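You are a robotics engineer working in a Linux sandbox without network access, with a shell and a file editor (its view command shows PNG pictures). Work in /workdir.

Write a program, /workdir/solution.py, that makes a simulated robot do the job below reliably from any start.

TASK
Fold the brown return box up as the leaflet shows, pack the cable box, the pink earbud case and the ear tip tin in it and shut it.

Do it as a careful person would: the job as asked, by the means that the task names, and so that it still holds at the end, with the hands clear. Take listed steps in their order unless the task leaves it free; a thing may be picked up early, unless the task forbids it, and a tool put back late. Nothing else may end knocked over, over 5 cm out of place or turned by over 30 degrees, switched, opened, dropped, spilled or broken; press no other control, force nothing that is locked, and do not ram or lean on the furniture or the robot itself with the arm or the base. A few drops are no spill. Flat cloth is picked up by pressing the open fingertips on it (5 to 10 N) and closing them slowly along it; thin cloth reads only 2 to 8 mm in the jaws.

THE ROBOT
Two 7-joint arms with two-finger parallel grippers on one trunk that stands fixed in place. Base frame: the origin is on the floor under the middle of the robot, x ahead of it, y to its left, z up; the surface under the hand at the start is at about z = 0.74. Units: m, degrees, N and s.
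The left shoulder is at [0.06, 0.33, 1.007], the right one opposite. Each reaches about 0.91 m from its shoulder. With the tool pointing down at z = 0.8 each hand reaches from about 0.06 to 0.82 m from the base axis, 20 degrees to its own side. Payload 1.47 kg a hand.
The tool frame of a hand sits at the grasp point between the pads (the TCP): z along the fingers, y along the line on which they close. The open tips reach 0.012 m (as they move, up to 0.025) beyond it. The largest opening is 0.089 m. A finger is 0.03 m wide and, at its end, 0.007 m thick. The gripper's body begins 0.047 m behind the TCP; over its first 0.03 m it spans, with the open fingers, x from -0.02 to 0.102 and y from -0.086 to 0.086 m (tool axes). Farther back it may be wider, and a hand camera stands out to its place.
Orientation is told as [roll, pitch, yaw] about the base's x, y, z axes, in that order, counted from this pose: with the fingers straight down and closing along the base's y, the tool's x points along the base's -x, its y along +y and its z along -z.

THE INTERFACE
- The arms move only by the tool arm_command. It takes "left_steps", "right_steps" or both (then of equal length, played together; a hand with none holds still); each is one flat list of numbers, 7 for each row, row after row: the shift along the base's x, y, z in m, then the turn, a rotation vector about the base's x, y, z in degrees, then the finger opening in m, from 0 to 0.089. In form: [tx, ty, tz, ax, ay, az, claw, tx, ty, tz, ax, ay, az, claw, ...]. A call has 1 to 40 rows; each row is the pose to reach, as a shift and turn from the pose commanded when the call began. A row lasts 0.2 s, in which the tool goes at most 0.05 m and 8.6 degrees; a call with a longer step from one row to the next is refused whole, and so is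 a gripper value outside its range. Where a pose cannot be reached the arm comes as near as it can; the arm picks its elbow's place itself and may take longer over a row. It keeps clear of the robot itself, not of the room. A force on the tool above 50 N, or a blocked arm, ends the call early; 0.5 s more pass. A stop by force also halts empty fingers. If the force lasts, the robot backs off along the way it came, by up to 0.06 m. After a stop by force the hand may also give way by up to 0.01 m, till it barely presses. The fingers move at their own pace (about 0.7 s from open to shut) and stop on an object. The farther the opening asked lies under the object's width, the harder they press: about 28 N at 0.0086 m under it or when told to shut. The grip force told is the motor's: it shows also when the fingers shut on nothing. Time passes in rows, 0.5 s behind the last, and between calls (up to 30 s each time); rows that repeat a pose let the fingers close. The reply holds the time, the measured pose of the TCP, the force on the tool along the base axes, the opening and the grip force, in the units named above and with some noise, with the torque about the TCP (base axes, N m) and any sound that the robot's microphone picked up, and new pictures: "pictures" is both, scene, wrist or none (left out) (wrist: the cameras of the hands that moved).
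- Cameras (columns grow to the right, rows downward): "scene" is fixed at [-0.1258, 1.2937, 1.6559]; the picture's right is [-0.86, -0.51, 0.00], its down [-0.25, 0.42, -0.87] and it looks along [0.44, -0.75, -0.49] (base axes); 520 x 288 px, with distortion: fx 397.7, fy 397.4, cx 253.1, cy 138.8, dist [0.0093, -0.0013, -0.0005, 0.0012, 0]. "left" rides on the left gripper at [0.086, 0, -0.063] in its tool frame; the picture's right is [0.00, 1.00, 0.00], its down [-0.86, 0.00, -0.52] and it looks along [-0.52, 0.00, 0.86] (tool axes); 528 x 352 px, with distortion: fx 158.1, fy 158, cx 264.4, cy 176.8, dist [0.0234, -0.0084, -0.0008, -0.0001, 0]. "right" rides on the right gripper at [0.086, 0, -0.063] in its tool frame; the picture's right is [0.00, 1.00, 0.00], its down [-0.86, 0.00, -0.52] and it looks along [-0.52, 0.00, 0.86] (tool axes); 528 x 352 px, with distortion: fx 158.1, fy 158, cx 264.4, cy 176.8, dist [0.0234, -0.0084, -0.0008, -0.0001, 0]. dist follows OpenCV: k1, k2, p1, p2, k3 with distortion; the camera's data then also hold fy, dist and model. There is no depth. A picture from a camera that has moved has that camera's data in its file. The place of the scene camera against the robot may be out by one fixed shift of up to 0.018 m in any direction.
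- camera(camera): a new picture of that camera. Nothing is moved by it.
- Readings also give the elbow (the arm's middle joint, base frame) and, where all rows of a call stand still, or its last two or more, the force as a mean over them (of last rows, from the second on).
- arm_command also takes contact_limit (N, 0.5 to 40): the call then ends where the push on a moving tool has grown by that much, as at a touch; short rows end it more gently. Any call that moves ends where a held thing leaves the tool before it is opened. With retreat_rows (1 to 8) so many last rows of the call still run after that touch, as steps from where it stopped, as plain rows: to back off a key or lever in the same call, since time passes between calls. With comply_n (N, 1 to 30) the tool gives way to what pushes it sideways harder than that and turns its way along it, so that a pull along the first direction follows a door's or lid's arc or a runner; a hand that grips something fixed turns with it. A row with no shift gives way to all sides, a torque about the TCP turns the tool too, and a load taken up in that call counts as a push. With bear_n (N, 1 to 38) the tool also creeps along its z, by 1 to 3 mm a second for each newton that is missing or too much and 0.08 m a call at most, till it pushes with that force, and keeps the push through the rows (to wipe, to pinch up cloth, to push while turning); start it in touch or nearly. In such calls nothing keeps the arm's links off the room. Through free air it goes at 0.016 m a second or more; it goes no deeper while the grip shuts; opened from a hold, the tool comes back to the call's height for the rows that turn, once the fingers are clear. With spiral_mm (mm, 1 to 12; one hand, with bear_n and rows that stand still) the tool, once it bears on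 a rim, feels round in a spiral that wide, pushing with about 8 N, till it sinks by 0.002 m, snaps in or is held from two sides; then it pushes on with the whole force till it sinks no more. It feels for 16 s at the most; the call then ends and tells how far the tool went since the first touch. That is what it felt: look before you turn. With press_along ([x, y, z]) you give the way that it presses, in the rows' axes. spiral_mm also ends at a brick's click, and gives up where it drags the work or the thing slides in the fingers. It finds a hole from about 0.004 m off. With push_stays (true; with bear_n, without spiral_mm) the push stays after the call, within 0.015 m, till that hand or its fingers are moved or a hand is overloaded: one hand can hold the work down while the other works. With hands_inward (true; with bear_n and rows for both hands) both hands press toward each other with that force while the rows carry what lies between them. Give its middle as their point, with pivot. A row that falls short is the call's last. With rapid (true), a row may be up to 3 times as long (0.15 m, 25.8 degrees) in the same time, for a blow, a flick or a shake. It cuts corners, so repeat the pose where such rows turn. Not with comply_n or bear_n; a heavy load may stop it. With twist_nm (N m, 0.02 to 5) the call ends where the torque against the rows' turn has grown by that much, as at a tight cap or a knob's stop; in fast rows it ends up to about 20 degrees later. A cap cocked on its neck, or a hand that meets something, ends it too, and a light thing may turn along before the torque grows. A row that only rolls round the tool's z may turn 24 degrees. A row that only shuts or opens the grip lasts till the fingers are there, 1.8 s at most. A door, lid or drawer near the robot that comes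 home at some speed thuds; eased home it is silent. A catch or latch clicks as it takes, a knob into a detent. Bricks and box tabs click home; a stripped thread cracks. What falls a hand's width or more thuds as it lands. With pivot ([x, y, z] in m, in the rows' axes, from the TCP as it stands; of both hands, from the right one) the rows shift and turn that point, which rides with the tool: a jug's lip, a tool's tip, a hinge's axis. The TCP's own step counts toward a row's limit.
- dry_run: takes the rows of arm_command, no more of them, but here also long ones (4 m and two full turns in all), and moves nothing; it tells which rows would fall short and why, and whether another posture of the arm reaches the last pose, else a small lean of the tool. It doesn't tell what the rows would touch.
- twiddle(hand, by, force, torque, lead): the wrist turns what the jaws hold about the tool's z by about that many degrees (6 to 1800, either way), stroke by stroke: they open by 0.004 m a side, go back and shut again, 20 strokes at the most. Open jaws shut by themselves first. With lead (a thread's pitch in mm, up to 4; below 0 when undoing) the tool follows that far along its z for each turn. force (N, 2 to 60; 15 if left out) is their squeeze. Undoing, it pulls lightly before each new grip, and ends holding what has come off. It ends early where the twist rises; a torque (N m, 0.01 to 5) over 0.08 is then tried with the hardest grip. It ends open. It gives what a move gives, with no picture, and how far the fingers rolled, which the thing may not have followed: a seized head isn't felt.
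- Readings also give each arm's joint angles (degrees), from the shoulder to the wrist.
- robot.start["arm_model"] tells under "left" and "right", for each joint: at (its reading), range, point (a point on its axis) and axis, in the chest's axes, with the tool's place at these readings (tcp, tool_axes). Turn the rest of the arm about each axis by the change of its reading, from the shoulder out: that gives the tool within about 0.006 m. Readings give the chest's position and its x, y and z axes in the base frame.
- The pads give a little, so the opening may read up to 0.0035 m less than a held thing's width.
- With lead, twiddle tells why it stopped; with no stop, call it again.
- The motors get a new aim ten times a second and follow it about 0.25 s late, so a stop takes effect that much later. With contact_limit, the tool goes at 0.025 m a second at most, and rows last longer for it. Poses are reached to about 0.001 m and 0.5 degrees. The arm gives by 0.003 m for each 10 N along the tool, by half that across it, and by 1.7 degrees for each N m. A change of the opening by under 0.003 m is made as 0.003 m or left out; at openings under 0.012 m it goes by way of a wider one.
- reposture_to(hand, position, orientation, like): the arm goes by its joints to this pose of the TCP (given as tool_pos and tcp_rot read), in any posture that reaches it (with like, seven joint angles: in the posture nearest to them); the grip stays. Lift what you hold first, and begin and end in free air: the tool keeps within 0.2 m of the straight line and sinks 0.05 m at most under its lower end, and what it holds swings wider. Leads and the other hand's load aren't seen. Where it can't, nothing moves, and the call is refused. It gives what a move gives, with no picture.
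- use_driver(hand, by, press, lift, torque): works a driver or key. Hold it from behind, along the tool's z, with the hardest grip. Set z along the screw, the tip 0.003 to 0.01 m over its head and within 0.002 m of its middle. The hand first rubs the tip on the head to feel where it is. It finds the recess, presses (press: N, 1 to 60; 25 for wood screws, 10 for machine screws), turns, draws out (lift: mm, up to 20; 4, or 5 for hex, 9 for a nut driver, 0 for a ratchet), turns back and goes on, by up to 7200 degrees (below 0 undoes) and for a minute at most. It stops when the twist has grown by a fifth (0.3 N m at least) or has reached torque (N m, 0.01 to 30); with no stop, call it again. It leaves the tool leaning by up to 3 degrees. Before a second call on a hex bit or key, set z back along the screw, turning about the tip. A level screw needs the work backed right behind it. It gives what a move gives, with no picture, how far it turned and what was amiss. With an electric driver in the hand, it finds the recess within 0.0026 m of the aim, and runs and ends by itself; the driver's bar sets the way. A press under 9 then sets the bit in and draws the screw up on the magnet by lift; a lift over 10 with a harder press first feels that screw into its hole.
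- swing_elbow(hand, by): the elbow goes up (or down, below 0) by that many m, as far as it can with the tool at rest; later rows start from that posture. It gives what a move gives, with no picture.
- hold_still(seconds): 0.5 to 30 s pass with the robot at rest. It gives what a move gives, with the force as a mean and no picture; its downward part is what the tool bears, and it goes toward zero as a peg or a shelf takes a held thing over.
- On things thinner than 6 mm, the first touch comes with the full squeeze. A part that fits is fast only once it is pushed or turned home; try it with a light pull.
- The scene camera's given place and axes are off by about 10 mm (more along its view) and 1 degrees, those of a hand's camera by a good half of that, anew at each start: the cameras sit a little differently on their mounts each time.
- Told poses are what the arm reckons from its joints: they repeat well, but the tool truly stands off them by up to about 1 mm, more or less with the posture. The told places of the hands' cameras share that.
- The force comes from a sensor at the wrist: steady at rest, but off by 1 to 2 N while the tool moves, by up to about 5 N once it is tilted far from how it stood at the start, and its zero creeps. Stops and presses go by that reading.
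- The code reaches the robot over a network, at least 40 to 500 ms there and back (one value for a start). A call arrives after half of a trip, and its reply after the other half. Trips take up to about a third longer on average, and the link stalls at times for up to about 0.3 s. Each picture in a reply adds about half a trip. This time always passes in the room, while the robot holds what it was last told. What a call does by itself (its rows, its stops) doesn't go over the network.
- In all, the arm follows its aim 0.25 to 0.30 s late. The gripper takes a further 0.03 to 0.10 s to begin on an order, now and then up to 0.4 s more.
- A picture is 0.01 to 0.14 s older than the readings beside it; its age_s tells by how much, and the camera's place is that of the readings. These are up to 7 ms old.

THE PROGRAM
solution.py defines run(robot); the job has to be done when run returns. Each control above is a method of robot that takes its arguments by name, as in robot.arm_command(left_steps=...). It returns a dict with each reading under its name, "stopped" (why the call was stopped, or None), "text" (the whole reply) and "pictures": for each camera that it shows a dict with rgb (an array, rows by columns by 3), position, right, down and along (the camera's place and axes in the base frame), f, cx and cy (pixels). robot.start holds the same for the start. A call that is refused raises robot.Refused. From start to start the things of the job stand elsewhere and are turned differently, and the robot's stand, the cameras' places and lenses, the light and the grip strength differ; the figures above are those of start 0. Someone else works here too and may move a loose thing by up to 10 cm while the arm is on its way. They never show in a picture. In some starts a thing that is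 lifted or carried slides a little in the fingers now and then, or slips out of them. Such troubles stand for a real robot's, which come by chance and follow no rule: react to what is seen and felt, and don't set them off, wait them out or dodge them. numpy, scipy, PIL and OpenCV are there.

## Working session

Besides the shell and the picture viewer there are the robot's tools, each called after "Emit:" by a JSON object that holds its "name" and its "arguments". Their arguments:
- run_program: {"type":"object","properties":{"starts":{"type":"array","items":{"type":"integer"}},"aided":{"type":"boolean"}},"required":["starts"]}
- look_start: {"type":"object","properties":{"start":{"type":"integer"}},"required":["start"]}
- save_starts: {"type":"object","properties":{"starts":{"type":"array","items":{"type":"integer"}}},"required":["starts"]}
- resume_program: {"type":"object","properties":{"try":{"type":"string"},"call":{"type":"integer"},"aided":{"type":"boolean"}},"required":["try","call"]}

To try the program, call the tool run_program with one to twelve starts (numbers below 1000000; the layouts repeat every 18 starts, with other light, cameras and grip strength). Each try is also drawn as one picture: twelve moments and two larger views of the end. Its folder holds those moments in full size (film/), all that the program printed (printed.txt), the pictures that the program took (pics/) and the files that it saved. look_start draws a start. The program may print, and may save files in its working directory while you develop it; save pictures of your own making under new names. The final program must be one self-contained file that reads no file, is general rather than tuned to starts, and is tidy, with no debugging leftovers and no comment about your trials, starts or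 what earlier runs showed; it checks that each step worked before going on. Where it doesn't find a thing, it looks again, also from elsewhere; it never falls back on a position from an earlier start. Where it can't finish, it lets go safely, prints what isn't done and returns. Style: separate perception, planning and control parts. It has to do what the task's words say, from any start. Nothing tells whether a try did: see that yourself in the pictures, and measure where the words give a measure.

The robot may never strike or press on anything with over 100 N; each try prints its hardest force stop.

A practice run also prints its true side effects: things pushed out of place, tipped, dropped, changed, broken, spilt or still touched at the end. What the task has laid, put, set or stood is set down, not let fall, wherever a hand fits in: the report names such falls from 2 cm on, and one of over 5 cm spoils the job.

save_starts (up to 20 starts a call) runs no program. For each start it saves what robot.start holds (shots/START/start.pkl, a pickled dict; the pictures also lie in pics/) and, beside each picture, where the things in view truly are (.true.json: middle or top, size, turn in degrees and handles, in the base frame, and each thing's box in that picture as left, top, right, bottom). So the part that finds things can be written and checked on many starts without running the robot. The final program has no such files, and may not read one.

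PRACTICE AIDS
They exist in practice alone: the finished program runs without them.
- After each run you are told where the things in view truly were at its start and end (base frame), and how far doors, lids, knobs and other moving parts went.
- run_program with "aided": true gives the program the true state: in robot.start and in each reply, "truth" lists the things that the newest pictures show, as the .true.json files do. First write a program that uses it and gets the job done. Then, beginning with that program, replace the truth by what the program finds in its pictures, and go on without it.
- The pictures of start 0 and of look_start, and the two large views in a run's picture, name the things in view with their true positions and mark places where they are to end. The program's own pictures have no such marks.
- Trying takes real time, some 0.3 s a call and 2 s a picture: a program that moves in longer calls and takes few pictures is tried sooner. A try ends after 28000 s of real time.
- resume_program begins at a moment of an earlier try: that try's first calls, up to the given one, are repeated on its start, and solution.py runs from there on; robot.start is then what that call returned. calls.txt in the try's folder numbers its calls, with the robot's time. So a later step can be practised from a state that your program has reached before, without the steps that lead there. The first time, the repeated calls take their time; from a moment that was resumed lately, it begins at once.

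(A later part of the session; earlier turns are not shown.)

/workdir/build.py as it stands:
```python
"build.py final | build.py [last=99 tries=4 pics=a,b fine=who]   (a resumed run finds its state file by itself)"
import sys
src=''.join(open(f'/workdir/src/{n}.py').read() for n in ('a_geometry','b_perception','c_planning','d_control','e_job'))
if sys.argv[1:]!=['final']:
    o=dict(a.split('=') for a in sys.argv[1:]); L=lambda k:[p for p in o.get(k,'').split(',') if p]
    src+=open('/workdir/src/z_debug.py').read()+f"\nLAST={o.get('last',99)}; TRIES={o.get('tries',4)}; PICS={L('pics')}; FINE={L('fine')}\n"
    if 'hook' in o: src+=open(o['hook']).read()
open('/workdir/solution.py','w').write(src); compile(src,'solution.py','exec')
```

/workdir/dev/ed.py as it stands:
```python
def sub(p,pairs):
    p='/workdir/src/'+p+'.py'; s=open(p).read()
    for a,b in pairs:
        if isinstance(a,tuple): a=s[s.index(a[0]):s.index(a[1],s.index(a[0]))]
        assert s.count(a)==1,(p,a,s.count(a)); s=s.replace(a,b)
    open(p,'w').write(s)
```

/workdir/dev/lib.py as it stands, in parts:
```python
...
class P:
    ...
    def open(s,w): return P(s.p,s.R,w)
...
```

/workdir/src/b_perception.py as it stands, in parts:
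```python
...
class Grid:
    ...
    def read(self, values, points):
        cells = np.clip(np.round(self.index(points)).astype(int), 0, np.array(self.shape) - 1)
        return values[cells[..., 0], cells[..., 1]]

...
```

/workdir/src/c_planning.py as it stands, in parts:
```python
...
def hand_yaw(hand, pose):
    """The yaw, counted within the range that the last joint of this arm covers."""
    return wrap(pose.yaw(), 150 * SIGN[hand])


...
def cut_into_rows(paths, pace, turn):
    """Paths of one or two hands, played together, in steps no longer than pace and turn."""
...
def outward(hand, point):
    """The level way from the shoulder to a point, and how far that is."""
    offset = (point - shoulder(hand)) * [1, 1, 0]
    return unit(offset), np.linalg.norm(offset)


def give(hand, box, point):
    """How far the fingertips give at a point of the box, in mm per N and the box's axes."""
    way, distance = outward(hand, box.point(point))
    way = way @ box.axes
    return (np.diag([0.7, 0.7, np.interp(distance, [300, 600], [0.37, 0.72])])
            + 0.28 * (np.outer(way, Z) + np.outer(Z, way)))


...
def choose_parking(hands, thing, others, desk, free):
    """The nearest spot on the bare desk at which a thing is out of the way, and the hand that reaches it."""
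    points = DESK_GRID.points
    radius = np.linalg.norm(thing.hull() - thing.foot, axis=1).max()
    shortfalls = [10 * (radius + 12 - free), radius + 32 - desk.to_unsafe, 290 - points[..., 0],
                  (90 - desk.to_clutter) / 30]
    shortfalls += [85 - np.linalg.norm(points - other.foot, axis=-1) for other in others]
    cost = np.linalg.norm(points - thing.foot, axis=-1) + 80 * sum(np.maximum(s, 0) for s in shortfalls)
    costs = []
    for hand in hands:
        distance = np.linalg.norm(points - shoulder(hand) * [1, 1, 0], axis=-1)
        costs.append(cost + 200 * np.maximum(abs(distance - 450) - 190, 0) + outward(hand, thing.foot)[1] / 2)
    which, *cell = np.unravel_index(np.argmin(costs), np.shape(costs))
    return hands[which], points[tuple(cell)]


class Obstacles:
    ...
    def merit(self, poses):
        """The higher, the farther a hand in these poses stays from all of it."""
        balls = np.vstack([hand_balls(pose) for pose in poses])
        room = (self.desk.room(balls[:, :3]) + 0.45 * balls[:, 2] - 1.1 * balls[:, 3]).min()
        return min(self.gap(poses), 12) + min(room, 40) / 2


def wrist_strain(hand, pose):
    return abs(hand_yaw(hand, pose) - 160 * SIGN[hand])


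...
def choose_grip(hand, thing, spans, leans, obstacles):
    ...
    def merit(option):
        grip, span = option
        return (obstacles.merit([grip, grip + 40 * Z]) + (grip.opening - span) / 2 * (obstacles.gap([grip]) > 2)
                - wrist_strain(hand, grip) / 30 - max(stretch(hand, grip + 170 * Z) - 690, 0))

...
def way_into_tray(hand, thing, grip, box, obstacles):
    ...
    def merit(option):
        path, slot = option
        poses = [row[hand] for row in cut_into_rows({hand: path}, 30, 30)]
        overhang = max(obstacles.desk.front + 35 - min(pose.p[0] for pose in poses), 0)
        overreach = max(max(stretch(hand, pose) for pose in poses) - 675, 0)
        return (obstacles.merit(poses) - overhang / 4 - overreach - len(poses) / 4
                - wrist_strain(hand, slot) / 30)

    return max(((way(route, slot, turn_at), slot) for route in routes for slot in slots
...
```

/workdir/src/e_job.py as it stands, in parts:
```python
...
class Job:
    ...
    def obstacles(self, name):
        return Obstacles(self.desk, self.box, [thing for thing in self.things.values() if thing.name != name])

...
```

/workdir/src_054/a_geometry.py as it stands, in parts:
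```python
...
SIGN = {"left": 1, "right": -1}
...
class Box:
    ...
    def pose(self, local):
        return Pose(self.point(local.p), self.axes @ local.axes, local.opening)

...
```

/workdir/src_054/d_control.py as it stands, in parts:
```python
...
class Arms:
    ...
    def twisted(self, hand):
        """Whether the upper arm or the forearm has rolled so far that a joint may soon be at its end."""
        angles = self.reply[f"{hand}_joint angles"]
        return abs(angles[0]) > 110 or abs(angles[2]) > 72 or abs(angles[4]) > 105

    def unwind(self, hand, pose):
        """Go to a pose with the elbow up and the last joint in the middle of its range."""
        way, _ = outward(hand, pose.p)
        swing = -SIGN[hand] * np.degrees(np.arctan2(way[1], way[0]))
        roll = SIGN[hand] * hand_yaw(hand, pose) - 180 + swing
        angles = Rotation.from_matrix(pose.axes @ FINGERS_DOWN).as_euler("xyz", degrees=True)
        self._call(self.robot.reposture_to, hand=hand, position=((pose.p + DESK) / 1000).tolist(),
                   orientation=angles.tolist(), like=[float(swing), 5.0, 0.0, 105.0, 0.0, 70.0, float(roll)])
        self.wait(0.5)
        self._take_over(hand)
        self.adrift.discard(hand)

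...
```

```bash
cd /workdir && cat src/b_perception.py && cat dev/flow.py
```

```text
# ======================================================================================
# Perception: pictures of the hand cameras in, places of the box and the things out
# ======================================================================================

class Grid:
    """Square cells over a level rectangle; rows run along x and columns along y."""

    def __init__(self, low, high, cell):
        self.low, self.cell = np.array(low, float), cell
        xs, ys = (np.arange(a, b, cell) for a, b in zip(low, high))
        self.points = np.stack([*np.meshgrid(xs, ys, indexing="ij"), np.zeros((len(xs), len(ys)))], -1)
        self.shape = self.points.shape[:2]

    def index(self, points):
        return (np.asarray(points)[..., :2] - self.low) / self.cell

    def read(self, values, points):
        cells = np.clip(np.round(self.index(points)).astype(int), 0, np.array(self.shape) - 1)
        return values[cells[..., 0], cells[..., 1]]

    def cover(self, outlines):
        return fill(self.shape, [self.index(points)[:, ::-1] for points in outlines])

    def distance(self, mask):
        return cv2.distanceTransform((~mask).astype(np.uint8), cv2.DIST_L2, 5) * self.cell


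DESK_GRID = Grid((60, -800), (1000, 640), 4.0)


def fill(shape, outlines):
    """Mask of the convex hulls of some sets of (column, row) points."""
    mask = np.zeros(shape, np.uint8)
    for points in outlines:
        hull = cv2.convexHull(np.round(np.clip(points, -4000, 4000) * 16).astype(np.int32))
        cv2.fillConvexPoly(mask, hull, 1, shift=4)
    return mask > 0


def grow(mask, radius):
    """The mask widened by so many cells, or narrowed for a radius below zero."""
    if radius < 0:
        return ~grow(~mask, -radius)
    return cv2.distanceTransform((~mask).astype(np.uint8), cv2.DIST_L2, 5) <= radius


def sample(image, pixels, mode=cv2.INTER_LINEAR):
    pixels = np.asarray(pixels, np.float32)
    return cv2.remap(image, pixels[..., 0], pixels[..., 1], mode)


class View:
    """One picture, freed of distortion and scaled in colour so that the dark mat reads 1."""

    def __init__(self, picture, hand, robot_balls, mounts):
        self.hand, self.balls, self.mounts = hand, robot_balls, mounts
        self.focal = np.array([picture["f"], picture.get("fy", picture["f"])])
        self.middle = np.array([picture["cx"], picture["cy"]])
        self.told_origin = np.array(picture["position"]) * 1000 - DESK
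        told_axes = np.array([picture[axis] for axis in ("right", "down", "along")]).T
        self.told_axes = Rotation.from_matrix(told_axes).as_matrix()
        lens = np.array([[self.focal[0], 0, self.middle[0]], [0, self.focal[1], self.middle[1]], [0, 0, 1]])
        dist = np.array(picture.get("dist", np.zeros(5)), float)
        rgb = np.asarray(picture["rgb"], np.float32)
        self.shape = rgb.shape[:2]
        self.inside = cv2.undistort(np.ones(self.shape, np.float32), lens, dist) > 0.99
        self.inside[:2] = self.inside[-2:] = self.inside[:, :2] = self.inside[:, -2:] = False
        self.pixels = np.stack(np.meshgrid(np.arange(self.shape[1]), np.arange(self.shape[0])), -1)
        self.mask_robot()
        rgb = cv2.undistort(rgb, lens, dist) + 1
        self.image = rgb / self._mat_colour(rgb)
        self._classify()

    def _mat_colour(self, rgb):
        spot = self.on_level(self.pixels, 0)
        soft = cv2.blur(rgb, (5, 5))
        grey = (np.ptp(np.log(soft), axis=-1) < 0.35) & (soft[..., 1] > 20) & (soft[..., 1] < 130)
        near = (abs(spot[..., 0] - 550) < 220) & (abs(spot[..., 1]) < 450)
        chosen = grey & near & self.clear
        return np.median(soft[chosen if chosen.sum() > 500 else self.inside], axis=0)

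    def _classify(self):
        soft = cv2.GaussianBlur(self.image, (0, 0), 0.9)
        red, green, blue = np.moveaxis(np.log(soft), -1, 0)
        warm, yellow = red - green, green - blue
        self.light = soft.mean(-1)
        self.grey = np.maximum(abs(warm), abs(yellow)) < 0.16
        self.mat = self.grey & (self.light > 0.6) & (self.light < 1.6)
        self.card = (yellow > 0.2) & (yellow < 1.0) & (warm > 0.1) & (warm > 0.34 * yellow) & (warm < 0.55)
        slope = np.hypot(*np.gradient(np.log(self.light)))
        self.edges = (np.minimum(cv2.dilate(slope, np.ones((3, 3))) / 0.06, 1) - 0.4) * ~grow(self.mat, 3)
        lemon = yellow > np.interp(self.light, [0.5, 1.6, 2.4, 3.2], [0.9, 0.48, 0.38, 0.17])
        rosy = warm > np.interp(self.light, [0.5, 0.7, 1.2, 2.5], [0.35, 0.22, 0.18, 0.11])
        self.colours = {TIN.name: lemon & (warm > 0) & (warm < 0.24 * yellow + 0.03),
                        EARBUD_CASE.name: rosy & (yellow < 0.3 * warm + 0.02) & (yellow > -0.3 * warm - 0.08)}

    def mask_robot(self):
        """Mark the pixels in which no hand or arm can stand in the way."""
        origin, _ = self.placement()
        rays = self.rays(self.pixels[::2, ::2])
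        rays /= np.linalg.norm(rays, axis=-1, keepdims=True)
        margin = 3.0 if self.mounts[self.hand].any() else 8.0
        offsets = self.balls[:, :3] - origin
        reach = np.sqrt(np.maximum((offsets ** 2).sum(1) - (self.balls[:, 3] + margin) ** 2, 0))
        hidden = (rays @ offsets.T > reach).any(-1).astype(np.uint8)
        self.clear = self.inside & (cv2.resize(hidden, self.shape[::-1], interpolation=cv2.INTER_NEAREST) == 0)

    def placement(self, mount=None):
        """The camera's true place and axes, given how it sits on its mount."""
        mount = self.mounts[self.hand] if mount is None else mount
        turn = Rotation.from_rotvec(mount[3:], degrees=True).as_matrix()
        return self.told_origin + self.told_axes @ mount[:3], self.told_axes @ turn

    def project(self, points, mount=None):
        origin, axes = self.placement(mount)
        local = (points - origin) @ axes
        return local[..., :2] / np.maximum(local[..., 2:], 1.0) * self.focal + self.middle

    def rays(self, pixels):
        flat = (pixels - self.middle) / self.focal
        return np.concatenate([flat, np.ones_like(flat[..., :1])], -1) @ self.placement()[1].T

    def on_level(self, pixels, height):
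        origin, rays = self.placement()[0], self.rays(pixels)
        return origin + rays * (height - origin[2]) / np.minimum(rays[..., 2:], -1e-3)

    def shadow(self, points):
        """Where the camera sees these points against the desk."""
        origin = self.placement()[0]
        return origin + (points - origin) * origin[2] / np.maximum(origin[2] - points[..., 2:], 1.0)

    def from_above(self, layer, grid, height=0.0):
        return sample(np.asarray(layer, np.float32), self.project(grid.points + height * Z))

    def weight(self, grid, height=0.0):
        """How well each cell is seen: 1 straight under the camera, 0 where it is hidden."""
        offset = grid.points + height * Z - self.placement()[0]
        steepness = offset[..., 2] ** 2 / (offset ** 2).sum(-1)
        return steepness * (self.from_above(self.clear, grid, height) > 0.99)

    def silhouette(self, box):
        return fill(self.shape, [self.project(f.reshape(-1, 3)) for f in box.faces().values()])

    def stray_card(self, box):
        """The share of card in a band just outside the box's outline."""
        body = self.silhouette(box)
        return self.card[grow(body, 14) & ~grow(body, 3) & self.clear].mean()

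    def edge_along(self, corners):
        """Along a polygon: the pixels that lie on an edge within the card, less those that do not."""
        line = np.zeros(self.shape, np.uint8)
        cv2.polylines(line, [np.clip(corners, -4000, 4000).round().astype(np.int32)], True, 1)
        return self.edges[(line > 0) & self.clear].sum()


class Outline:
    """Points on the rim of a modelled box, each matched to an edge in one picture."""

    def __init__(self, view, box, span):
        self.view = view
        faces = box.faces()
        corners = np.vstack([face.reshape(-1, 3) for face in faces.values()])
        self.first, self.second, self.share, self.normals = self._rim(faces)
        start = view.project(self.points(corners))
        steps = np.arange(-span - 3, span + 3.01, 0.5)
        line = start[:, None] + steps[:, None] * self.normals[:, None]
        body = view.silhouette(box).astype(np.uint8)
        usable = (sample(view.clear.astype(np.uint8), line, cv2.INTER_NEAREST) > 0).all(1)
        usable &= ~(sample(body, line[:, steps >= 1.5], cv2.INTER_NEAREST) > 0)[:, :8].any(1)
        self.expected = int(usable.sum())

        colour = sample(view.image, line)
        card = sample(view.card.astype(np.float32), line)
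        change = np.linalg.norm(colour[:, 4:-8] - colour[:, 8:-4], axis=-1)
        drop = change * (card[:, :-12] > 0.5) * (card[:, 12:] < 0.5)
        best = drop.argmax(1)
        rows = np.arange(len(best))
        near = np.clip(best[:, None] + np.arange(-2, 3), 0, drop.shape[1] - 1)
        mass = change[rows[:, None], near] + 1e-6
        found = (steps[6:-6][near] * mass).sum(1) / mass.sum(1)
        keep = usable & (drop[rows, best] > 0.2)
        self.targets = (start + found[:, None] * self.normals)[keep]
        self.first, self.second, self.share, self.normals = (
            part[keep] for part in (self.first, self.second, self.share, self.normals))

    def _rim(self, faces):
        """Along each edge of each panel, the face that sticks out farther in the picture."""
        parts, base = [], 0
        for face in faces.values():
            count = face.shape[1]
            pixels = self.view.project(face)
            for a in range(count):
                b = (a + 1) % count
                along = (pixels[:, b] - pixels[:, a]).mean(0)
                number = int(min(np.linalg.norm(along) / 3, np.linalg.norm(face[0, b] - face[0, a]) / 4))
                if number < 2:
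                    continue
                normal = unit([along[1], -along[0]])
                outward = (pixels[:, [a, b]].mean(1) - pixels.mean((0, 1))) @ normal
                sign = np.sign(outward.sum())
                start = base + count * int(np.argmax(outward * sign))
                parts += [(start + a, start + b, (k + 1) / (number + 1), *(normal * sign)) for k in range(number)]
            base += 2 * count
        parts = np.array(parts or [(0, 0, 0, 1, 0)])
        return parts[:, 0].astype(int), parts[:, 1].astype(int), parts[:, 2:3], parts[:, 3:]

    def points(self, corners):
        return corners[self.first] * (1 - self.share) + corners[self.second] * self.share

    def errors(self, corners, mount=None):
        return ((self.view.project(self.points(corners), mount) - self.targets) * self.normals).sum(1)


def fit_box(views, box, loose=(), calibrate=False, spans=(8, 4, 2.5)):
    """Fit the box's place and the folds named in `loose` to the edges in some pictures.

    With `calibrate` the cameras' mounts are fitted along with it.
    Gives the box and the share of its rim that was found where it belongs."""
    mounts = views[0].mounts
    hands = sorted({view.hand for view in views}) if calibrate else []
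    spread = np.array([100, 100, 30] + [8] * len(loose) + [6, 6, 6, 0.7, 0.7, 0.7] * len(hands))

    def unpack(values):
        trial = Box(*values[:3], {**box.folds, **dict(zip(loose, values[3:]))})
        return trial, dict(zip(hands, values[3 + len(loose):].reshape(-1, 6)))

    def errors(values, outlines):
        trial, trial_mounts = unpack(values)
        corners = np.vstack([face.reshape(-1, 3) for face in trial.faces().values()])
        return np.concatenate([o.errors(corners, trial_mounts.get(o.view.hand)) for o in outlines])

    known = [box.x, box.y, box.yaw] + [box.fold(name) for name in loose]
    prior = np.r_[known, np.zeros(6 * len(hands))]
    values = np.concatenate([known] + [mounts[hand] for hand in hands])
    for span in spans:
        outlines = [Outline(view, unpack(values)[0], span) for view in views]
        values = least_squares(lambda v: np.r_[errors(v, outlines), 1.5 * (v - prior) / spread], values,
                               loss="cauchy", f_scale=span / 4, x_scale=spread, max_nfev=15).x
        mounts.update(unpack(values)[1])
    expected = max(sum(outline.expected for outline in outlines), 60)
    return unpack(values)[0], (abs(errors(values, outlines)) < 1.3).sum() / expected


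def search_box(views, box, turns):
    """The place on the desk, at one of some turns, where the box's shape best covers card."""
    evidence = sum(view.weight(DESK_GRID) * (2 * view.from_above(view.card, DESK_GRID) - 1) for view in views)
    evidence = cv2.copyMakeBorder(evidence.astype(np.float32), 90, 90, 90, 90, cv2.BORDER_CONSTANT)
    patch = Grid((-360, -360), (361, 361), DESK_GRID.cell)
    best_score, best = -np.inf, box
    for turn in turns:
        trial = box.moved(0, 0, turn)
        shape = patch.cover([views[-1].shadow(f.reshape(-1, 3)) - trial.origin for f in trial.faces().values()])
        template = 1.4 * shape - 0.4 * grow(shape, 6)
        scores = cv2.matchTemplate(evidence, template.astype(np.float32), cv2.TM_CCORR)
        if scores.max() > best_score:
            x, y, _ = DESK_GRID.points[np.unravel_index(scores.argmax(), scores.shape)]
            best_score, best = scores.max(), replace(trial, x=x, y=y)
    return best


def likeliest(view, box, choices):
    """The box with that one of some sets of folds whose shape and edges fit the picture best."""
    def cost(trial):
        faces = trial.faces()
        rims = [view.project(faces[name].mean(0)) for name in choices[0] if name in faces]
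        change = max(abs(trial.fold(name) - box.fold(name)) for name in choices[0])
        return ((view.silhouette(trial) != view.card) & view.clear).sum() - 4 * sum(map(view.edge_along, rims)) + change / 3

    return min((box.folded(folds) for folds in choices), key=cost)


def locate_box(view, box, doubts):
    """Follow the box from its last known state.  Each doubt lists folds that may be the case."""
    loose = sorted({name for choices in doubts for name in choices[0]})

    def settle(trial):
        for spans in ((9, 5), (4, 2.5)):
            for choices in doubts:
                trial = likeliest(view, trial, choices)
            trial, quality = fit_box([view], trial, loose, spans=spans)
        return trial, quality

    near = settle(box)
    if near[1] > 0.7:
        return near
    far = settle(search_box([view], box, np.arange(-60, 61, 5)))
    return far if far[1] > near[1] + 0.1 else near


def _blobs(mask):
    count, labels = cv2.connectedComponents(mask.astype(np.uint8))
    sizes = np.bincount(labels.ravel())
    return [labels == k for k in range(1, count) if sizes[k] >= 25]


def _sight_coloured(view, thing):
    """Fit the thing's outline to each patch of its colour; gives (misfit, thing) pairs."""
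    around = np.arange(0, 360, 10)
    ways = np.array([cos(around), sin(around)])
    sightings = []
    for blob in _blobs(grow(grow(view.colours[thing.name], 2), -2) & view.clear):
        pixels = view.pixels[blob]
        spots = view.on_level(pixels, thing.height / 2)
        if not 0.7 < np.ptp(spots[:, :2] @ ways, axis=0).max() / thing.length < 1.7:
            continue
        whole = ~view.clear[tuple(np.clip(pixels[(pixels @ ways).argmax(0)] + np.round(2 * ways.T).astype(int),
                                          0, np.array(view.shape[::-1]) - 1).T[::-1])]
        if whole.sum() > 8:
            continue
        seen = (pixels @ ways).max(0)

        def errors(values):
            outline = (view.project(thing.at(*values[:3]).hull()) @ ways).max(0)
            return np.r_[(outline + values[3] - seen)[~whole], 0.5 * values[3]]

        fit = min((least_squares(errors, [*spots[:, :2].mean(0), yaw, 0.0], loss="soft_l1", diff_step=1e-3)
                   for yaw in (20.0, 80.0, 140.0)), key=lambda result: result.cost)
        scale = np.linalg.norm(spots.mean(0) - view.placement()[0]) / view.focal[0]
        solid = blob.sum() / max(fill(view.shape, [pixels]).sum(), 1)
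        misfit = (np.sqrt(np.mean(fit.fun ** 2)) + 0.3 * abs(fit.x[3])) * scale
        if misfit < 3.5 and solid > 0.55:
            sightings.append((misfit, thing.at(*fit.x[:3])))
    return sightings


def _sight_lettered(view, thing):
    """The cable box is as dark as the mat; it is told by the block of white print on its top.

    A white label or a reflection of the same size is brighter, or lies on another ground."""
    x, y, height = view.placement()[0]
    reach = min(1.5 * height, 480)
    grid = Grid((x - reach, y - reach), (x + reach, y + reach), 1.5)
    light = view.from_above(view.light, grid, thing.height)
    grey = view.from_above(view.grey, grid, thing.height) > 0.5
    clear = view.weight(grid, thing.height) > 0
    ground = cv2.morphologyEx(light, cv2.MORPH_OPEN, cv2.getStructuringElement(cv2.MORPH_ELLIPSE, (17, 17)))
    excess = np.where(grey & clear & (ground < 1.7), light - ground, 0)
    count, labels, stats, _ = cv2.connectedComponentsWithStats(grow(grow(excess > 0.4, 3), -3).astype(np.uint8))
    sightings = []
    for k in np.flatnonzero((stats[:, 4] > 150) & (stats[:, 4] < 700)):
        cells = labels == k
        spots = grid.points[cells][:, :2]
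        ink = np.maximum(excess[cells], 0)
        middle = np.average(spots, axis=0, weights=ink)
        variances, axes = np.linalg.eigh(np.cov(spots.T, aweights=ink))
        across, along = np.sqrt(12 * variances)
        found = thing.at(*middle, np.degrees(np.arctan2(axes[1, 1], axes[0, 1])))
        ring = grow(cells, 4) & ~grow(cells, 2)
        dark = (grey & clear & (light < 1.6))[ring].mean()
        glare = max(np.percentile(light[cells], 80) - 2.45, 0) + max(abs(np.median(ground[cells]) - 1.05) - 0.22, 0)
        misfit = abs(along - 42.5) / 4 + abs(across - 15.4) / 1.5 + 4 * (1 - dark) + 10 * glare
        if misfit < 3.5:
            sightings.append((misfit, found))
    return sightings


def find_thing(views, thing, possible=lambda foot: True):
    """The best supported sighting of a thing in some pictures, or None."""
    sight = _sight_lettered if thing.name == CABLE_BOX.name else _sight_coloured
    sightings = []
    for view in views:
        for misfit, found in sight(view, thing):
            distance = np.linalg.norm(found.foot - view.placement()[0])
            if distance < 650 and possible(found.foot):
                sightings.append((found, 300 / distance / (1 + misfit)))

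    def support(sighting):
        found, worth = sighting
        return worth + sum(w for other, w in sightings if np.linalg.norm(other.foot - found.foot) < 15)

    return max(sightings, key=support)[0] if sightings else None


class DeskMap:
    """Which cells of the desk are bare, and which hold something that must be left alone."""

    def __init__(self, views, box, things):
        grid = DESK_GRID
        xs = grid.points[..., 0]
        outlines = [f.reshape(-1, 3) for f in box.faces().values()] + [t.hull() for t in things]
        seen, mat, white = np.full((3, *grid.shape), 1e-6)
        for view in views:
            ours = grow(grid.cover([view.shadow(points) for points in outlines]), 5)
            weight = view.weight(grid) ** 2 * ~ours
            seen += weight
            mat += weight * view.from_above(view.mat, grid)
            white += weight * view.from_above(view.grey & (view.light >= 1.6), grid)
        visible = seen > 0.01
        covered = ~visible & grow(grid.cover(outlines), 10)
        mat, white = visible & (mat > 0.6 * seen), visible & (white > 0.6 * seen)
        self.front = self._front_edge(mat | white | covered, visible, box)
        band = (xs > self.front + 20) & (xs < self.front + 320)
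        light_table = white & ((white & band).sum(0) > (mat & band).sum(0)) & (xs < self.front + 440)
        clutter = cv2.blur((~(mat | covered | light_table)).astype(np.float32), (3, 3)) > 0.3
        self.to_clutter = grid.distance(clutter & (xs > self.front + 16))
        seam = grow(grow(grow(mat, -2), 6) & grow(light_table, -2), 1)
        self.to_unsafe = grid.distance(clutter | seam | (xs <= self.front))

    @staticmethod
    def _front_edge(level, seen, box):
        """The x at which the share of desk-like cells rises most, coming from the robot."""
        xs, ys = DESK_GRID.points[:, 0, 0], DESK_GRID.points[0, :, 1]
        rise = np.zeros(len(xs))
        columns = abs(ys - box.y) < 480
        for row in range(4, len(xs) - 4):
            both = seen[row - 3] & seen[row + 3] & columns
            rise[row] = level[row + 3, both].sum() - level[row - 3, both].sum()
        rise = np.convolve(rise * (xs < box.x - 30), np.ones(5), "same")
        return xs[rise.argmax()]

    def room(self, points):
        """How far some points lie from the nearest thing on the desk that is not ours."""
        return DESK_GRID.read(self.to_clutter, points)
"flow check with a perfect robot and stubbed vision: hand-hand gaps, reach, time"
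import sys,pickle,glob,json,inspect,collections; sys.path.insert(0,'/workdir/dev')
exec(''.join(open(f'/workdir/src/{n}.py').read() for n in ('a_geometry','b_perception','c_planning','d_control','e_job')))
import mock, solid
class R(mock.Robot):
    def camera(s,camera): s.t+=.3; return {'pictures':{camera:None}}
class V:
    def stray_card(s,b): return 0
Arms.view=lambda s,h,p:V()
Arms.twisted=lambda s,h:False
Arms.grips=lambda s,*a:True
Arms.wait=lambda s,t:None
Arms.feel_desk=lambda s,h,p:(s.move({h:[p]}),0.5)[1]
Arms.set_down=lambda s,h,p,depth=8:(s.move({h:[p]}),0.0)[1]
find_thing=lambda v,t,*a:t
def locate_box(v,b,d):
    if J.step.startswith('fold the') and 'ears' in J.step and J.swept>=2: b=b.folded({list(c[0])[0]:90 for c in d})
    return b,1
es0=ear_sweep
def ear_sweep(*a): J.swept+=1; return es0(*a)
Job.pinch_walls=lambda s:True
ce=Job.curl_edge
def curl(s,h,c,top=40):
    s.arms.force=lambda hand:s.box.axes@c.way*9+30*Z; return ce(s,h,c,top)
Job.curl_edge=curl
send0=Arms._send; W=collections.defaultdict(lambda:[999,0,999,999,None,None,None,None,999,None,0,None]); SEEN={}
def send(s,rows,o):
    w=J.step
    for row in rows:
        P={**s.aim,**row}; a,b=(hand_balls(P[h]) for h in HANDS)
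        g=(np.linalg.norm(a[:,None,:3]-b[:,:3],axis=-1)-a[:,None,3]-b[:,3]).min(); x=W[w]
        if g<25: g=solid.gap(*P.values())
        who=next(f.function for f in inspect.stack(0)[1:] if f.function not in ('move','go','go_both','send'))
        if g<x[0]: x[0]=g; x[4]=(K,who)
        for h in row:
            if row[h].p[2]<130:
                k=repr(J.box)
                if k not in SEEN: q=solid.panel_points(J.box); SEEN[k]=q[q[:,2]>8][::5]
                q=SEEN[k]; q=q[np.linalg.norm(q-row[h].p,axis=1)<150]
                if len(q):
                    g=solid.sdf(row[h],q,False).min()
                    if g<x[8]: x[8]=g; x[9]=(K,h[0],who)
            way,_=outward(h,row[h].p); roll=SIGN[h]*hand_yaw(h,row[h])-180-SIGN[h]*np.degrees(np.arctan2(way[1],way[0]))
            if abs(roll)>abs(x[10]): x[10]=roll; x[11]=(K,h[0],who)
        for h in row:
            d=stretch(h,row[h])
            if d>x[1]: x[1]=d; x[5]=(K,h[0])
            if d<x[2]: x[2]=d; x[6]=(K,h[0])
            if wrist(row[h])[0]<x[3]: x[3]=wrist(row[h])[0]; x[7]=K
    return send0(s,rows,o)
Arms._send=send
for K in (map(int,sys.argv[1:]) if sys.argv[1:] else range(18)):
    r=R(K); r.r.update({h+'_grasp_force':0 for h in HANDS}); J=Job(r); J.arms.force=lambda h:30*Z; T={t['name']:t for t in r.r['truth']}; b=T['brown return box']
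    J.box=Box(b['centre'][0]*1000,b['centre'][1]*1000,b['yaw']+90)
    try: J.things={t.name:t.at(T[n]['centre'][0]*1000,T[n]['centre'][1]*1000,T[n]['yaw']) for t,n in zip(THINGS,('pink earbud case','ear tip tin','cable box'))}
    except KeyError: print(K,'no truth'); continue
    D=DeskMap.__new__(DeskMap); D.front={0:348,1:348,16:340,5:296,8:300,9:300,3:252,6:248,7:248}.get(K,220); P=DESK_GRID.points
    cl=(P[...,0]>D.front+480)|(P[...,1]>350)|(P[...,1]<-520); D.to_clutter=DESK_GRID.distance(cl); D.to_unsafe=DESK_GRID.distance(cl|(P[...,0]<D.front)); J.desk=D
    J.site=choose_site(D); J.free=keep_free(J.box,J.site,False); J.step='x'
    for h in HANDS: J.arms.unwind(h,hover(480,200*SIGN[h],90*SIGN[h],270))
    for n,f in J.steps()[1:]:
        J.step=n; J.swept=0; f()
    J.withdraw(); print(K,r.n,round(r.t),end='; ')
print()
for k,x in W.items(): print(f'{k:24s} gap {x[0]:.0f} {x[4]}  max {x[1]:.0f} {x[5]}  min {x[2]:.0f} {x[6]} x {x[3]:.0f} {x[7]} box {x[8]:.0f} {x[9]} roll {x[10]:.0f} {x[11]}'.replace("'",''))
```

```bash
cd /workdir && cat dev/ed.py && python3 - <<'E'
exec(open('dev/ed.py').read())
sub('c_planning',[('''def wrist_strain(hand, pose):
    return abs(hand_yaw(hand, pose) - 160 * SIGN[hand])
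''','''def wrist_strain(hand, poses):
    """Grows as the last joint leaves the middle of its range, and steeply near the ends."""
    roll = max(abs(posture(hand, pose)[6]) for pose in poses)
    return roll / 30 + max(roll - 150, 0)
'''),
('''- wrist_strain(hand, grip) / 30 -''','''- wrist_strain(hand, [grip]) -'''),
('''        return (obstacles.merit(poses) - overhang / 4 - overreach - len(poses) / 4
                - wrist_strain(hand, slot) / 30)
''','''        return obstacles.merit(poses) - overhang / 4 - overreach - len(poses) / 4 - wrist_strain(hand, poses)
'''),
('''        path, slot = option
        poses = [row[hand] for row in cut_into_rows({hand: path}, 30, 30)]''','''        poses = [row[hand] for row in cut_into_rows({hand: option[0]}, 30, 30)]'''),
('''def give(hand, box, point):''','''def posture(hand, pose):
    """Joint angles much like those at which the arm has its elbow up over a pose."""
    way, _ = outward(hand, pose.p)
    swing = -SIGN[hand] * np.degrees(np.arctan2(way[1], way[0]))
    return [float(swing), 5.0, 0.0, 105.0, 0.0, 70.0, float(SIGN[hand] * hand_yaw(hand, pose) - 180 + swing)]


def give(hand, box, point):'''),
('abs(distance - 450) - 190','abs(distance - 440) - 200'),
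])
sub('d_control',[('''        way, _ = outward(hand, pose.p)
        swing = -SIGN[hand] * np.degrees(np.arctan2(way[1], way[0]))
        roll = SIGN[hand] * hand_yaw(hand, pose) - 180 + swing
        angles =''','''        angles ='''),('like=[float(swing), 5.0, 0.0, 105.0, 0.0, 70.0, float(roll)]','like=posture(hand, pose)')])
E
time python3 dev/flow.py 2>&1 | cut -c1-220
```

```text
def sub(p,pairs):
    p='/workdir/src/'+p+'.py'; s=open(p).read()
    for a,b in pairs:
        if isinstance(a,tuple): a=s[s.index(a[0]):s.index(a[1],s.index(a[0]))]
        assert s.count(a)==1,(p,a,s.count(a)); s=s.replace(a,b)
    open(p,'w').write(s)
0 251 641; 1 251 637; 2 241 620; 3 262 655; 4 262 672; 5 243 629; 6 241 620; 7 251 639; 8 261 658; 9 243 627; 10 253 645; 11 231 604; 12 242 620; 13 262 661; 14 252 647; 15 251 639; 16 242 626; 17 241 622; 
raise the right side     gap 8 (14, fold_panel)  max 671 (4, l)  min 253 (2, r) x 292 17 box 999 None roll 131 (14, l, travel)
raise the left side      gap 8 (14, fold_panel)  max 672 (4, l)  min 274 (4, r) x 276 4 box 8 (4, r, press) roll 146 (4, r, travel)
lay the box crosswise    gap 27 (11, travel)  max 670 (0, r)  min 237 (17, r) x 229 3 box 16 (0, r, carry_box) roll 146 (4, r, travel)
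fold the back ears in    gap 45 (10, fold_ears)  max 662 (0, r)  min 312 (2, r) x 318 2 box 5 (4, r, fold_ears) roll 135 (2, r, travel)
fold the front ears in   gap 45 (10, fold_ears)  max 650 (0, l)  min 287 (2, l) x 318 2 box 5 (0, l, fold_ears) roll 39 (2, l, travel)
raise the front wall     gap 16 (13, raise_front_wall)  max 674 (0, l)  min 408 (2, l) x 350 2 box 26 (0, l, raise_front_wall) roll 45 (2, l, travel)
lock the inner wall      gap 10 (4, lock_inner_wall)  max 597 (0, r)  min 408 (0, l) x 430 0 box -3 (0, l, lock_inner_wall) roll 37 (2, r, travel)
crease the back wall     gap 93 (2, travel)  max 630 (0, r)  min 438 (4, r) x 490 4 box 7 (0, r, squeeze) roll 44 (2, r, travel)
fold the left wing       gap 9 (4, curl_edge)  max 687 (0, r)  min 408 (0, l) x 430 0 box 15 (0, l, press) roll 108 (2, r, fold_panel)
fold the right wing      gap 30 (2, curl_edge)  max 596 (0, r)  min 300 (4, r) x 309 4 box 70 (0, r, curl_edge) roll 118 (4, r, curl_edge)
fold the flap            gap 12 (4, curl_edge)  max 505 (0, r)  min 376 (2, r) x 380 4 box 39 (0, r, curl_edge) roll 107 (2, r, travel)
raise the back wall      gap 86 (2, travel)  max 643 (0, r)  min 408 (0, l) x 430 0 box -9 (0, r, swing_tray) roll 45 (2, l, travel)
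pack the cable box       gap 130 (2, travel)  max 699 (16, r)  min 211 (11, r) x 270 4 box 3 (4, r, squeeze) roll -81 (10, r, travel)
pack the earbud case     gap 91 (2, travel)  max 665 (16, l)  min 228 (2, l) x 276 2 box 28 (15, l, put) roll 126 (12, l, put)
pack the ear tip tin     gap 123 (2, travel)  max 690 (0, r)  min 214 (17, r) x 256 2 box 1 (14, r, put) roll 55 (4, r, put)
shut the lid             gap 36 (0, shut_lid)  max 639 (0, l)  min 408 (0, l) x 430 0 box -35 (0, r, shut_lid) roll 119 (2, l, shut_lid)
real	3m56.553s
user	3m48.736s
sys	0m7.946s
```

```bash
cd /workdir && python3 build.py tries=5 && cp -r src src_056 && cat last.sh
```

```text
# last.sh [run] [grep pattern]: the logs of a run
n=${1:-$(ls /workdir/runs | tail -1 | cut -c1-3)}
for d in /workdir/runs/${n}_*; do echo "== $(basename $d)"; cat $(find $d -name out.txt) | grep -a -E "${2:-.}" | cut -c1-200; done; date +%T
```

Emit:
{"name": "run_program", "arguments": {"starts": [18,19,20,23,25,26,27,28,31,33,34,35], "aided": true}}

```text
start 18: the program ran to its end; ended at 804 s after 337 calls; force stops 0; side effects: none; picture: runs/056_start18/film.png
truly, at the start (base frame, m): brown return box middle [0.584, 0.054, 0.741], turned -83.0 degrees; cable box middle [0.682, -0.189, 0.749], turned -42.0 degrees; brown return box inside top [0.585, 0.054, 0.743], turned -83.0 degrees; pink earbud case middle [0.472, 0.31, 0.751], turned 129.0 degrees; ear tip tin middle [0.434, -0.07, 0.748], turned -87.0 degrees; brown return box left front ear middle [0.483, 0.16, 0.741], turned to -0.0 degrees (shut 90.0, open 0.0); brown return box right front ear middle [0.51, -0.071, 0.741], turned to 0.0 degrees (shut 90.0, open 0.0); brown return box left side middle [0.57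, 0.17, 0.741], turned to 0.0 degrees (shut 90.0, open 0.0); brown return box inner wall middle [0.441, 0.038, 0.741], turned to -0.0 degrees (shut 90.0, open 0.0); brown return box wall top middle [0.469, 0.041, 0.741], turned to -0.0 degrees (shut 90.0, open 0.0); brown return box front wall middle [0.497, 0.044, 0.741], turned to -0.0 degrees (shut 90.0, open 0.0); brown return box right side middle [0.597, -0.062, 0.741], turned to 0.0 degrees (shut 90.0, open 0.0); green lead middle [0.469, 0.434, 0.742]; brown return box left back ear middle [0.656, 0.18, 0.741], turned to 0.0 degrees (shut 90.0, open 0.0); green narrow plug middle [0.579, 0.408, 0.744], turned -90.0 degrees; brown return box right back ear middle [0.682, -0.052, 0.742], turned to 0.0 degrees (shut 90.0, open 0.0)
truly, at the end (base frame, m): brown return box inside top [0.51, 0.025, 0.743], turned -180.0 degrees; green lead middle [0.469, 0.434, 0.742]; green narrow plug middle [0.579, 0.408, 0.744], turned -90.0 degrees; green wide plug middle [0.58, 0.46, 0.744], turned -90.0 degrees; brown return box wall top middle [0.51, 0.085, 0.792], turned to 83.5 degrees (shut 90.0, open 0.0); brown return box back wall middle [0.511, -0.036, 0.767], turned to 87.5 degrees (shut 90.0, open 0.0); brown return box front wall middle [0.51, 0.089, 0.767], turned to 89.5 degrees (shut 90.0, open 0.0); brown return box inner wall middle [0.51, 0.082, 0.768], turned to 95.7 degrees (shut 90.0, open 0.0); blue lead middle [0.47, 0.552, 0.742]; brown return box lid middle [0.51, 0.02, 0.791], turned to 92.7 degrees (shut 90.0, open 0.0); brown return box right lid wing middle [0.425, 0.022, 0.773], turned to 94.1 degrees (shut 90.0, open 0.0); brown return box right side middle [0.42, 0.027, 0.767], turned to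 91.3 degrees (shut 90.0, open 0.0); repaired phone middle [0.751, 0.402, 0.783], turned -90.0 degrees; brown return box left lid wing middle [0.596, 0.023, 0.773], turned to 94.3 degrees (shut 90.0, open 0.0); brown return box left side middle [0.601, 0.027, 0.767], turned to 91.3 degrees (shut 90.0, open 0.0); duster middle [0.583, -0.566, 0.761], its own corners [[0.541, -0.483, 0.751], [0.58, -0.535, 0.741], [0.683, -0.622, 0.754], [0.547, -0.492, 0.762]], 21% lying open
truly, parts that move: brown return box left front ear turns from 90 (shut) to 0 (open) degrees: -0 at the start, -71.8 to 158.5 on the way, 89.6 at the end; brown return box right front ear turns from 90 (shut) to 0 (open) degrees: 0 at the start, -71.1 to 158.6 on the way, 89.6 at the end; brown return box left side turns from 90 (shut) to 0 (open) degrees: 0 at the start, 0 to 158.7 on the way, 91.3 at the end; brown return box inner wall turns from 90 (shut) to 0 (open) degrees: -0 at the start, -0 to 99.9 on the way, 95.7 at the end; brown return box wall top turns from 90 (shut) to 0 (open) degrees: -0 at the start, -0 to 98.7 on the way, 83.5 at the end; brown return box front wall turns from 90 (shut) to 0 (open) degrees: -0 at the start, -0.1 to 90.6 on the way, 89.5 at the end; brown return box right side turns from 90 (shut) to 0 (open) degrees: 0 at the start, 0 to 158.6 on the way, 91.3 at the end; brown return box left back ear turns from 90 (shut) to 0 (open) degrees: 0 at the start, -71.8 to 158.4 on the way, 89.5 at the end

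start 19: the program ran to its end; ended at 882 s after 344 calls; force stops 0; side effects: none; picture: runs/056_start19/film.png
truly, at the start (base frame, m): brown return box middle [0.571, 0.039, 0.741], turned -89.0 degrees; cable box middle [0.683, -0.181, 0.749], turned 53.0 degrees; brown return box inside top [0.573, 0.039, 0.743], turned -89.0 degrees; pink earbud case middle [0.429, 0.234, 0.751], turned -5.0 degrees; ear tip tin middle [0.561, -0.183, 0.748], turned -35.0 degrees; brown return box right side middle [0.573, -0.078, 0.741], turned to 0.0 degrees (shut 90.0, open 0.0); brown return box right back ear middle [0.659, -0.077, 0.741], turned to 0.0 degrees (shut 90.0, open 0.0); brown return box right front ear middle [0.485, -0.079, 0.741], turned to -0.0 degrees (shut 90.0, open 0.0); brown return box left front ear middle [0.482, 0.154, 0.741], turned to -0.0 degrees (shut 90.0, open 0.0); duster middle [0.583, -0.566, 0.761], its own corners [[0.541, -0.483, 0.751], [0.58, -0.535, 0.741], [0.683, -0.622, 0.754], [0.547, -0.492, 0.762]], 21% lying open; brown return box inner wall middle [0.428, 0.037, 0.741], turned to -0.0 degrees (shut 90.0, open 0.0); brown return box wall top middle [0.456, 0.038, 0.741], turned to -0.0 degrees (shut 90.0, open 0.0); brown return box front wall middle [0.484, 0.038, 0.741], turned to -0.0 degrees (shut 90.0, open 0.0); brown return box right lid wing middle [0.744, -0.064, 0.741], turned to 0.0 degrees (shut 90.0, open 0.0); brown return box left side middle [0.57, 0.156, 0.741], turned to 0.0 degrees (shut 90.0, open 0.0); brown return box back wall middle [0.658, 0.04, 0.741], turned to -0.0 degrees (shut 90.0, open 0.0)
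truly, at the end (base frame, m): brown return box middle [0.511, 0.025, 0.741], turned -179.0 degrees; brown return box inside top [0.511, 0.023, 0.743], turned -179.0 degrees; green lead middle [0.469, 0.434, 0.742]; green narrow plug middle [0.579, 0.408, 0.744], turned -90.0 degrees; green wide plug middle [0.58, 0.46, 0.744], turned -90.0 degrees; brown return box wall top middle [0.509, 0.084, 0.792], turned to 83.5 degrees (shut 90.0, open 0.0); brown return box back wall middle [0.512, -0.038, 0.767], turned to 87.5 degrees (shut 90.0, open 0.0); brown return box front wall middle [0.509, 0.087, 0.767], turned to 89.5 degrees (shut 90.0, open 0.0); brown return box inner wall middle [0.509, 0.08, 0.768], turned to 95.6 degrees (shut 90.0, open 0.0); blue lead middle [0.47, 0.552, 0.742]; brown return box lid middle [0.511, 0.018, 0.791], turned to 92.6 degrees (shut 90.0, open 0.0); brown return box right side middle [0.42, 0.023, 0.767], turned to 91.4 degrees (shut 90.0, open 0.0); repaired phone middle [0.751, 0.402, 0.783], turned -90.0 degrees; brown return box left lid wing middle [0.596, 0.022, 0.773], turned to 95.3 degrees (shut 90.0, open 0.0); brown return box left side middle [0.601, 0.027, 0.767], turned to 91.4 degrees (shut 90.0, open 0.0); duster middle [0.583, -0.566, 0.761], its own corners [[0.541, -0.483, 0.751], [0.58, -0.535, 0.741], [0.683, -0.622, 0.754], [0.547, -0.492, 0.762]], 21% lying open
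truly, parts that move: brown return box right side turns from 90 (shut) to 0 (open) degrees: 0 at the start, 0 to 158.2 on the way, 91.4 at the end; brown return box right back ear turns from 90 (shut) to 0 (open) degrees: 0 at the start, -69.8 to 160.3 on the way, 89.5 at the end; brown return box right front ear turns from 90 (shut) to 0 (open) degrees: -0 at the start, -69.9 to 159.3 on the way, 89.6 at the end; brown return box left front ear turns from 90 (shut) to 0 (open) degrees: -0 at the start, -70.4 to 156.9 on the way, 89.6 at the end; brown return box inner wall turns from 90 (shut) to 0 (open) degrees: -0 at the start, -0 to 109.6 on the way, 95.6 at the end; brown return box wall top turns from 90 (shut) to 0 (open) degrees: -0 at the start, -0 to 98.5 on the way, 83.5 at the end; brown return box front wall turns from 90 (shut) to 0 (open) degrees: -0 at the start, -0.1 to 90.5 on the way, 89.5 at the end; brown return box right lid wing turns from 90 (shut) to 0 (open) degrees: 0 at the start, 0 to 163.2 on the way, 95.5 at the end

start 20: the program ran to its end; ended at 797 s after 326 calls; force stops 0; side effects: none; picture: runs/056_start20/film.png
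truly, at the start (base frame, m): brown return box middle [0.428, -0.032, 0.741], turned -98.0 degrees; cable box middle [0.369, -0.221, 0.749], turned -45.0 degrees; brown return box inside top [0.429, -0.032, 0.743], turned -98.0 degrees; pink earbud case middle [0.276, 0.256, 0.751], turned 116.0 degrees; ear tip tin middle [0.256, -0.192, 0.748], turned -156.0 degrees; brown return box left front ear middle [0.357, 0.095, 0.741], turned to -0.0 degrees (shut 90.0, open 0.0); brown return box left side middle [0.443, 0.084, 0.741], turned to 0.0 degrees (shut 90.0, open 0.0); brown return box front wall middle [0.342, -0.02, 0.741], turned to -0.0 degrees (shut 90.0, open 0.0); brown return box wall top middle [0.314, -0.016, 0.741], turned to -0.0 degrees (shut 90.0, open 0.0); brown return box inner wall middle [0.286, -0.013, 0.741], turned to -0.0 degrees (shut 90.0, open 0.0); brown return box right side middle [0.412, -0.147, 0.741], turned to 0.0 degrees (shut 90.0, open 0.0); brown return box left back ear middle [0.529, 0.072, 0.741], turned to 0.0 degrees (shut 90.0, open 0.0); brown return box right front ear middle [0.325, -0.135, 0.741], turned to -0.0 degrees (shut 90.0, open 0.0); brown return box right back ear middle [0.497, -0.159, 0.741], turned to 0.0 degrees (shut 90.0, open 0.0); brown return box back wall middle [0.514, -0.044, 0.741], turned to -0.0 degrees (shut 90.0, open 0.0); brown return box left lid wing middle [0.611, 0.049, 0.741], turned to 0.0 degrees (shut 90.0, open 0.0)
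truly, at the end (base frame, m): brown return box inside top [0.479, 0.021, 0.743], turned -179.0 degrees; green narrow plug middle [0.429, 0.408, 0.744], turned -90.0 degrees; green wide plug middle [0.43, 0.46, 0.744], turned -90.0 degrees; repaired phone middle [0.601, 0.402, 0.783], turned -90.0 degrees; green lead middle [0.319, 0.434, 0.742]; brown return box wall top middle [0.478, 0.081, 0.792], turned to 83.7 degrees (shut 90.0, open 0.0); blue narrow plug middle [0.429, 0.526, 0.744], turned -90.0 degrees; brown return box front wall middle [0.478, 0.085, 0.767], turned to 89.5 degrees (shut 90.0, open 0.0); repaired phone middle [0.601, 0.486, 0.783], turned -90.0 degrees; brown return box back wall middle [0.479, -0.04, 0.767], turned to 87.4 degrees (shut 90.0, open 0.0); brown return box inner wall middle [0.478, 0.078, 0.768], turned to 95.5 degrees (shut 90.0, open 0.0); brown return box lid flap middle [0.478, 0.073, 0.772], turned to 87.8 degrees (shut 90.0, open 0.0); brown return box lid middle [0.479, 0.016, 0.792], turned to 91.8 degrees (shut 90.0, open 0.0); blue lead middle [0.32, 0.552, 0.742]; blue wide plug middle [0.43, 0.578, 0.744], turned -90.0 degrees; brown return box right side middle [0.388, 0.022, 0.767], turned to 91.4 degrees (shut 90.0, open 0.0)
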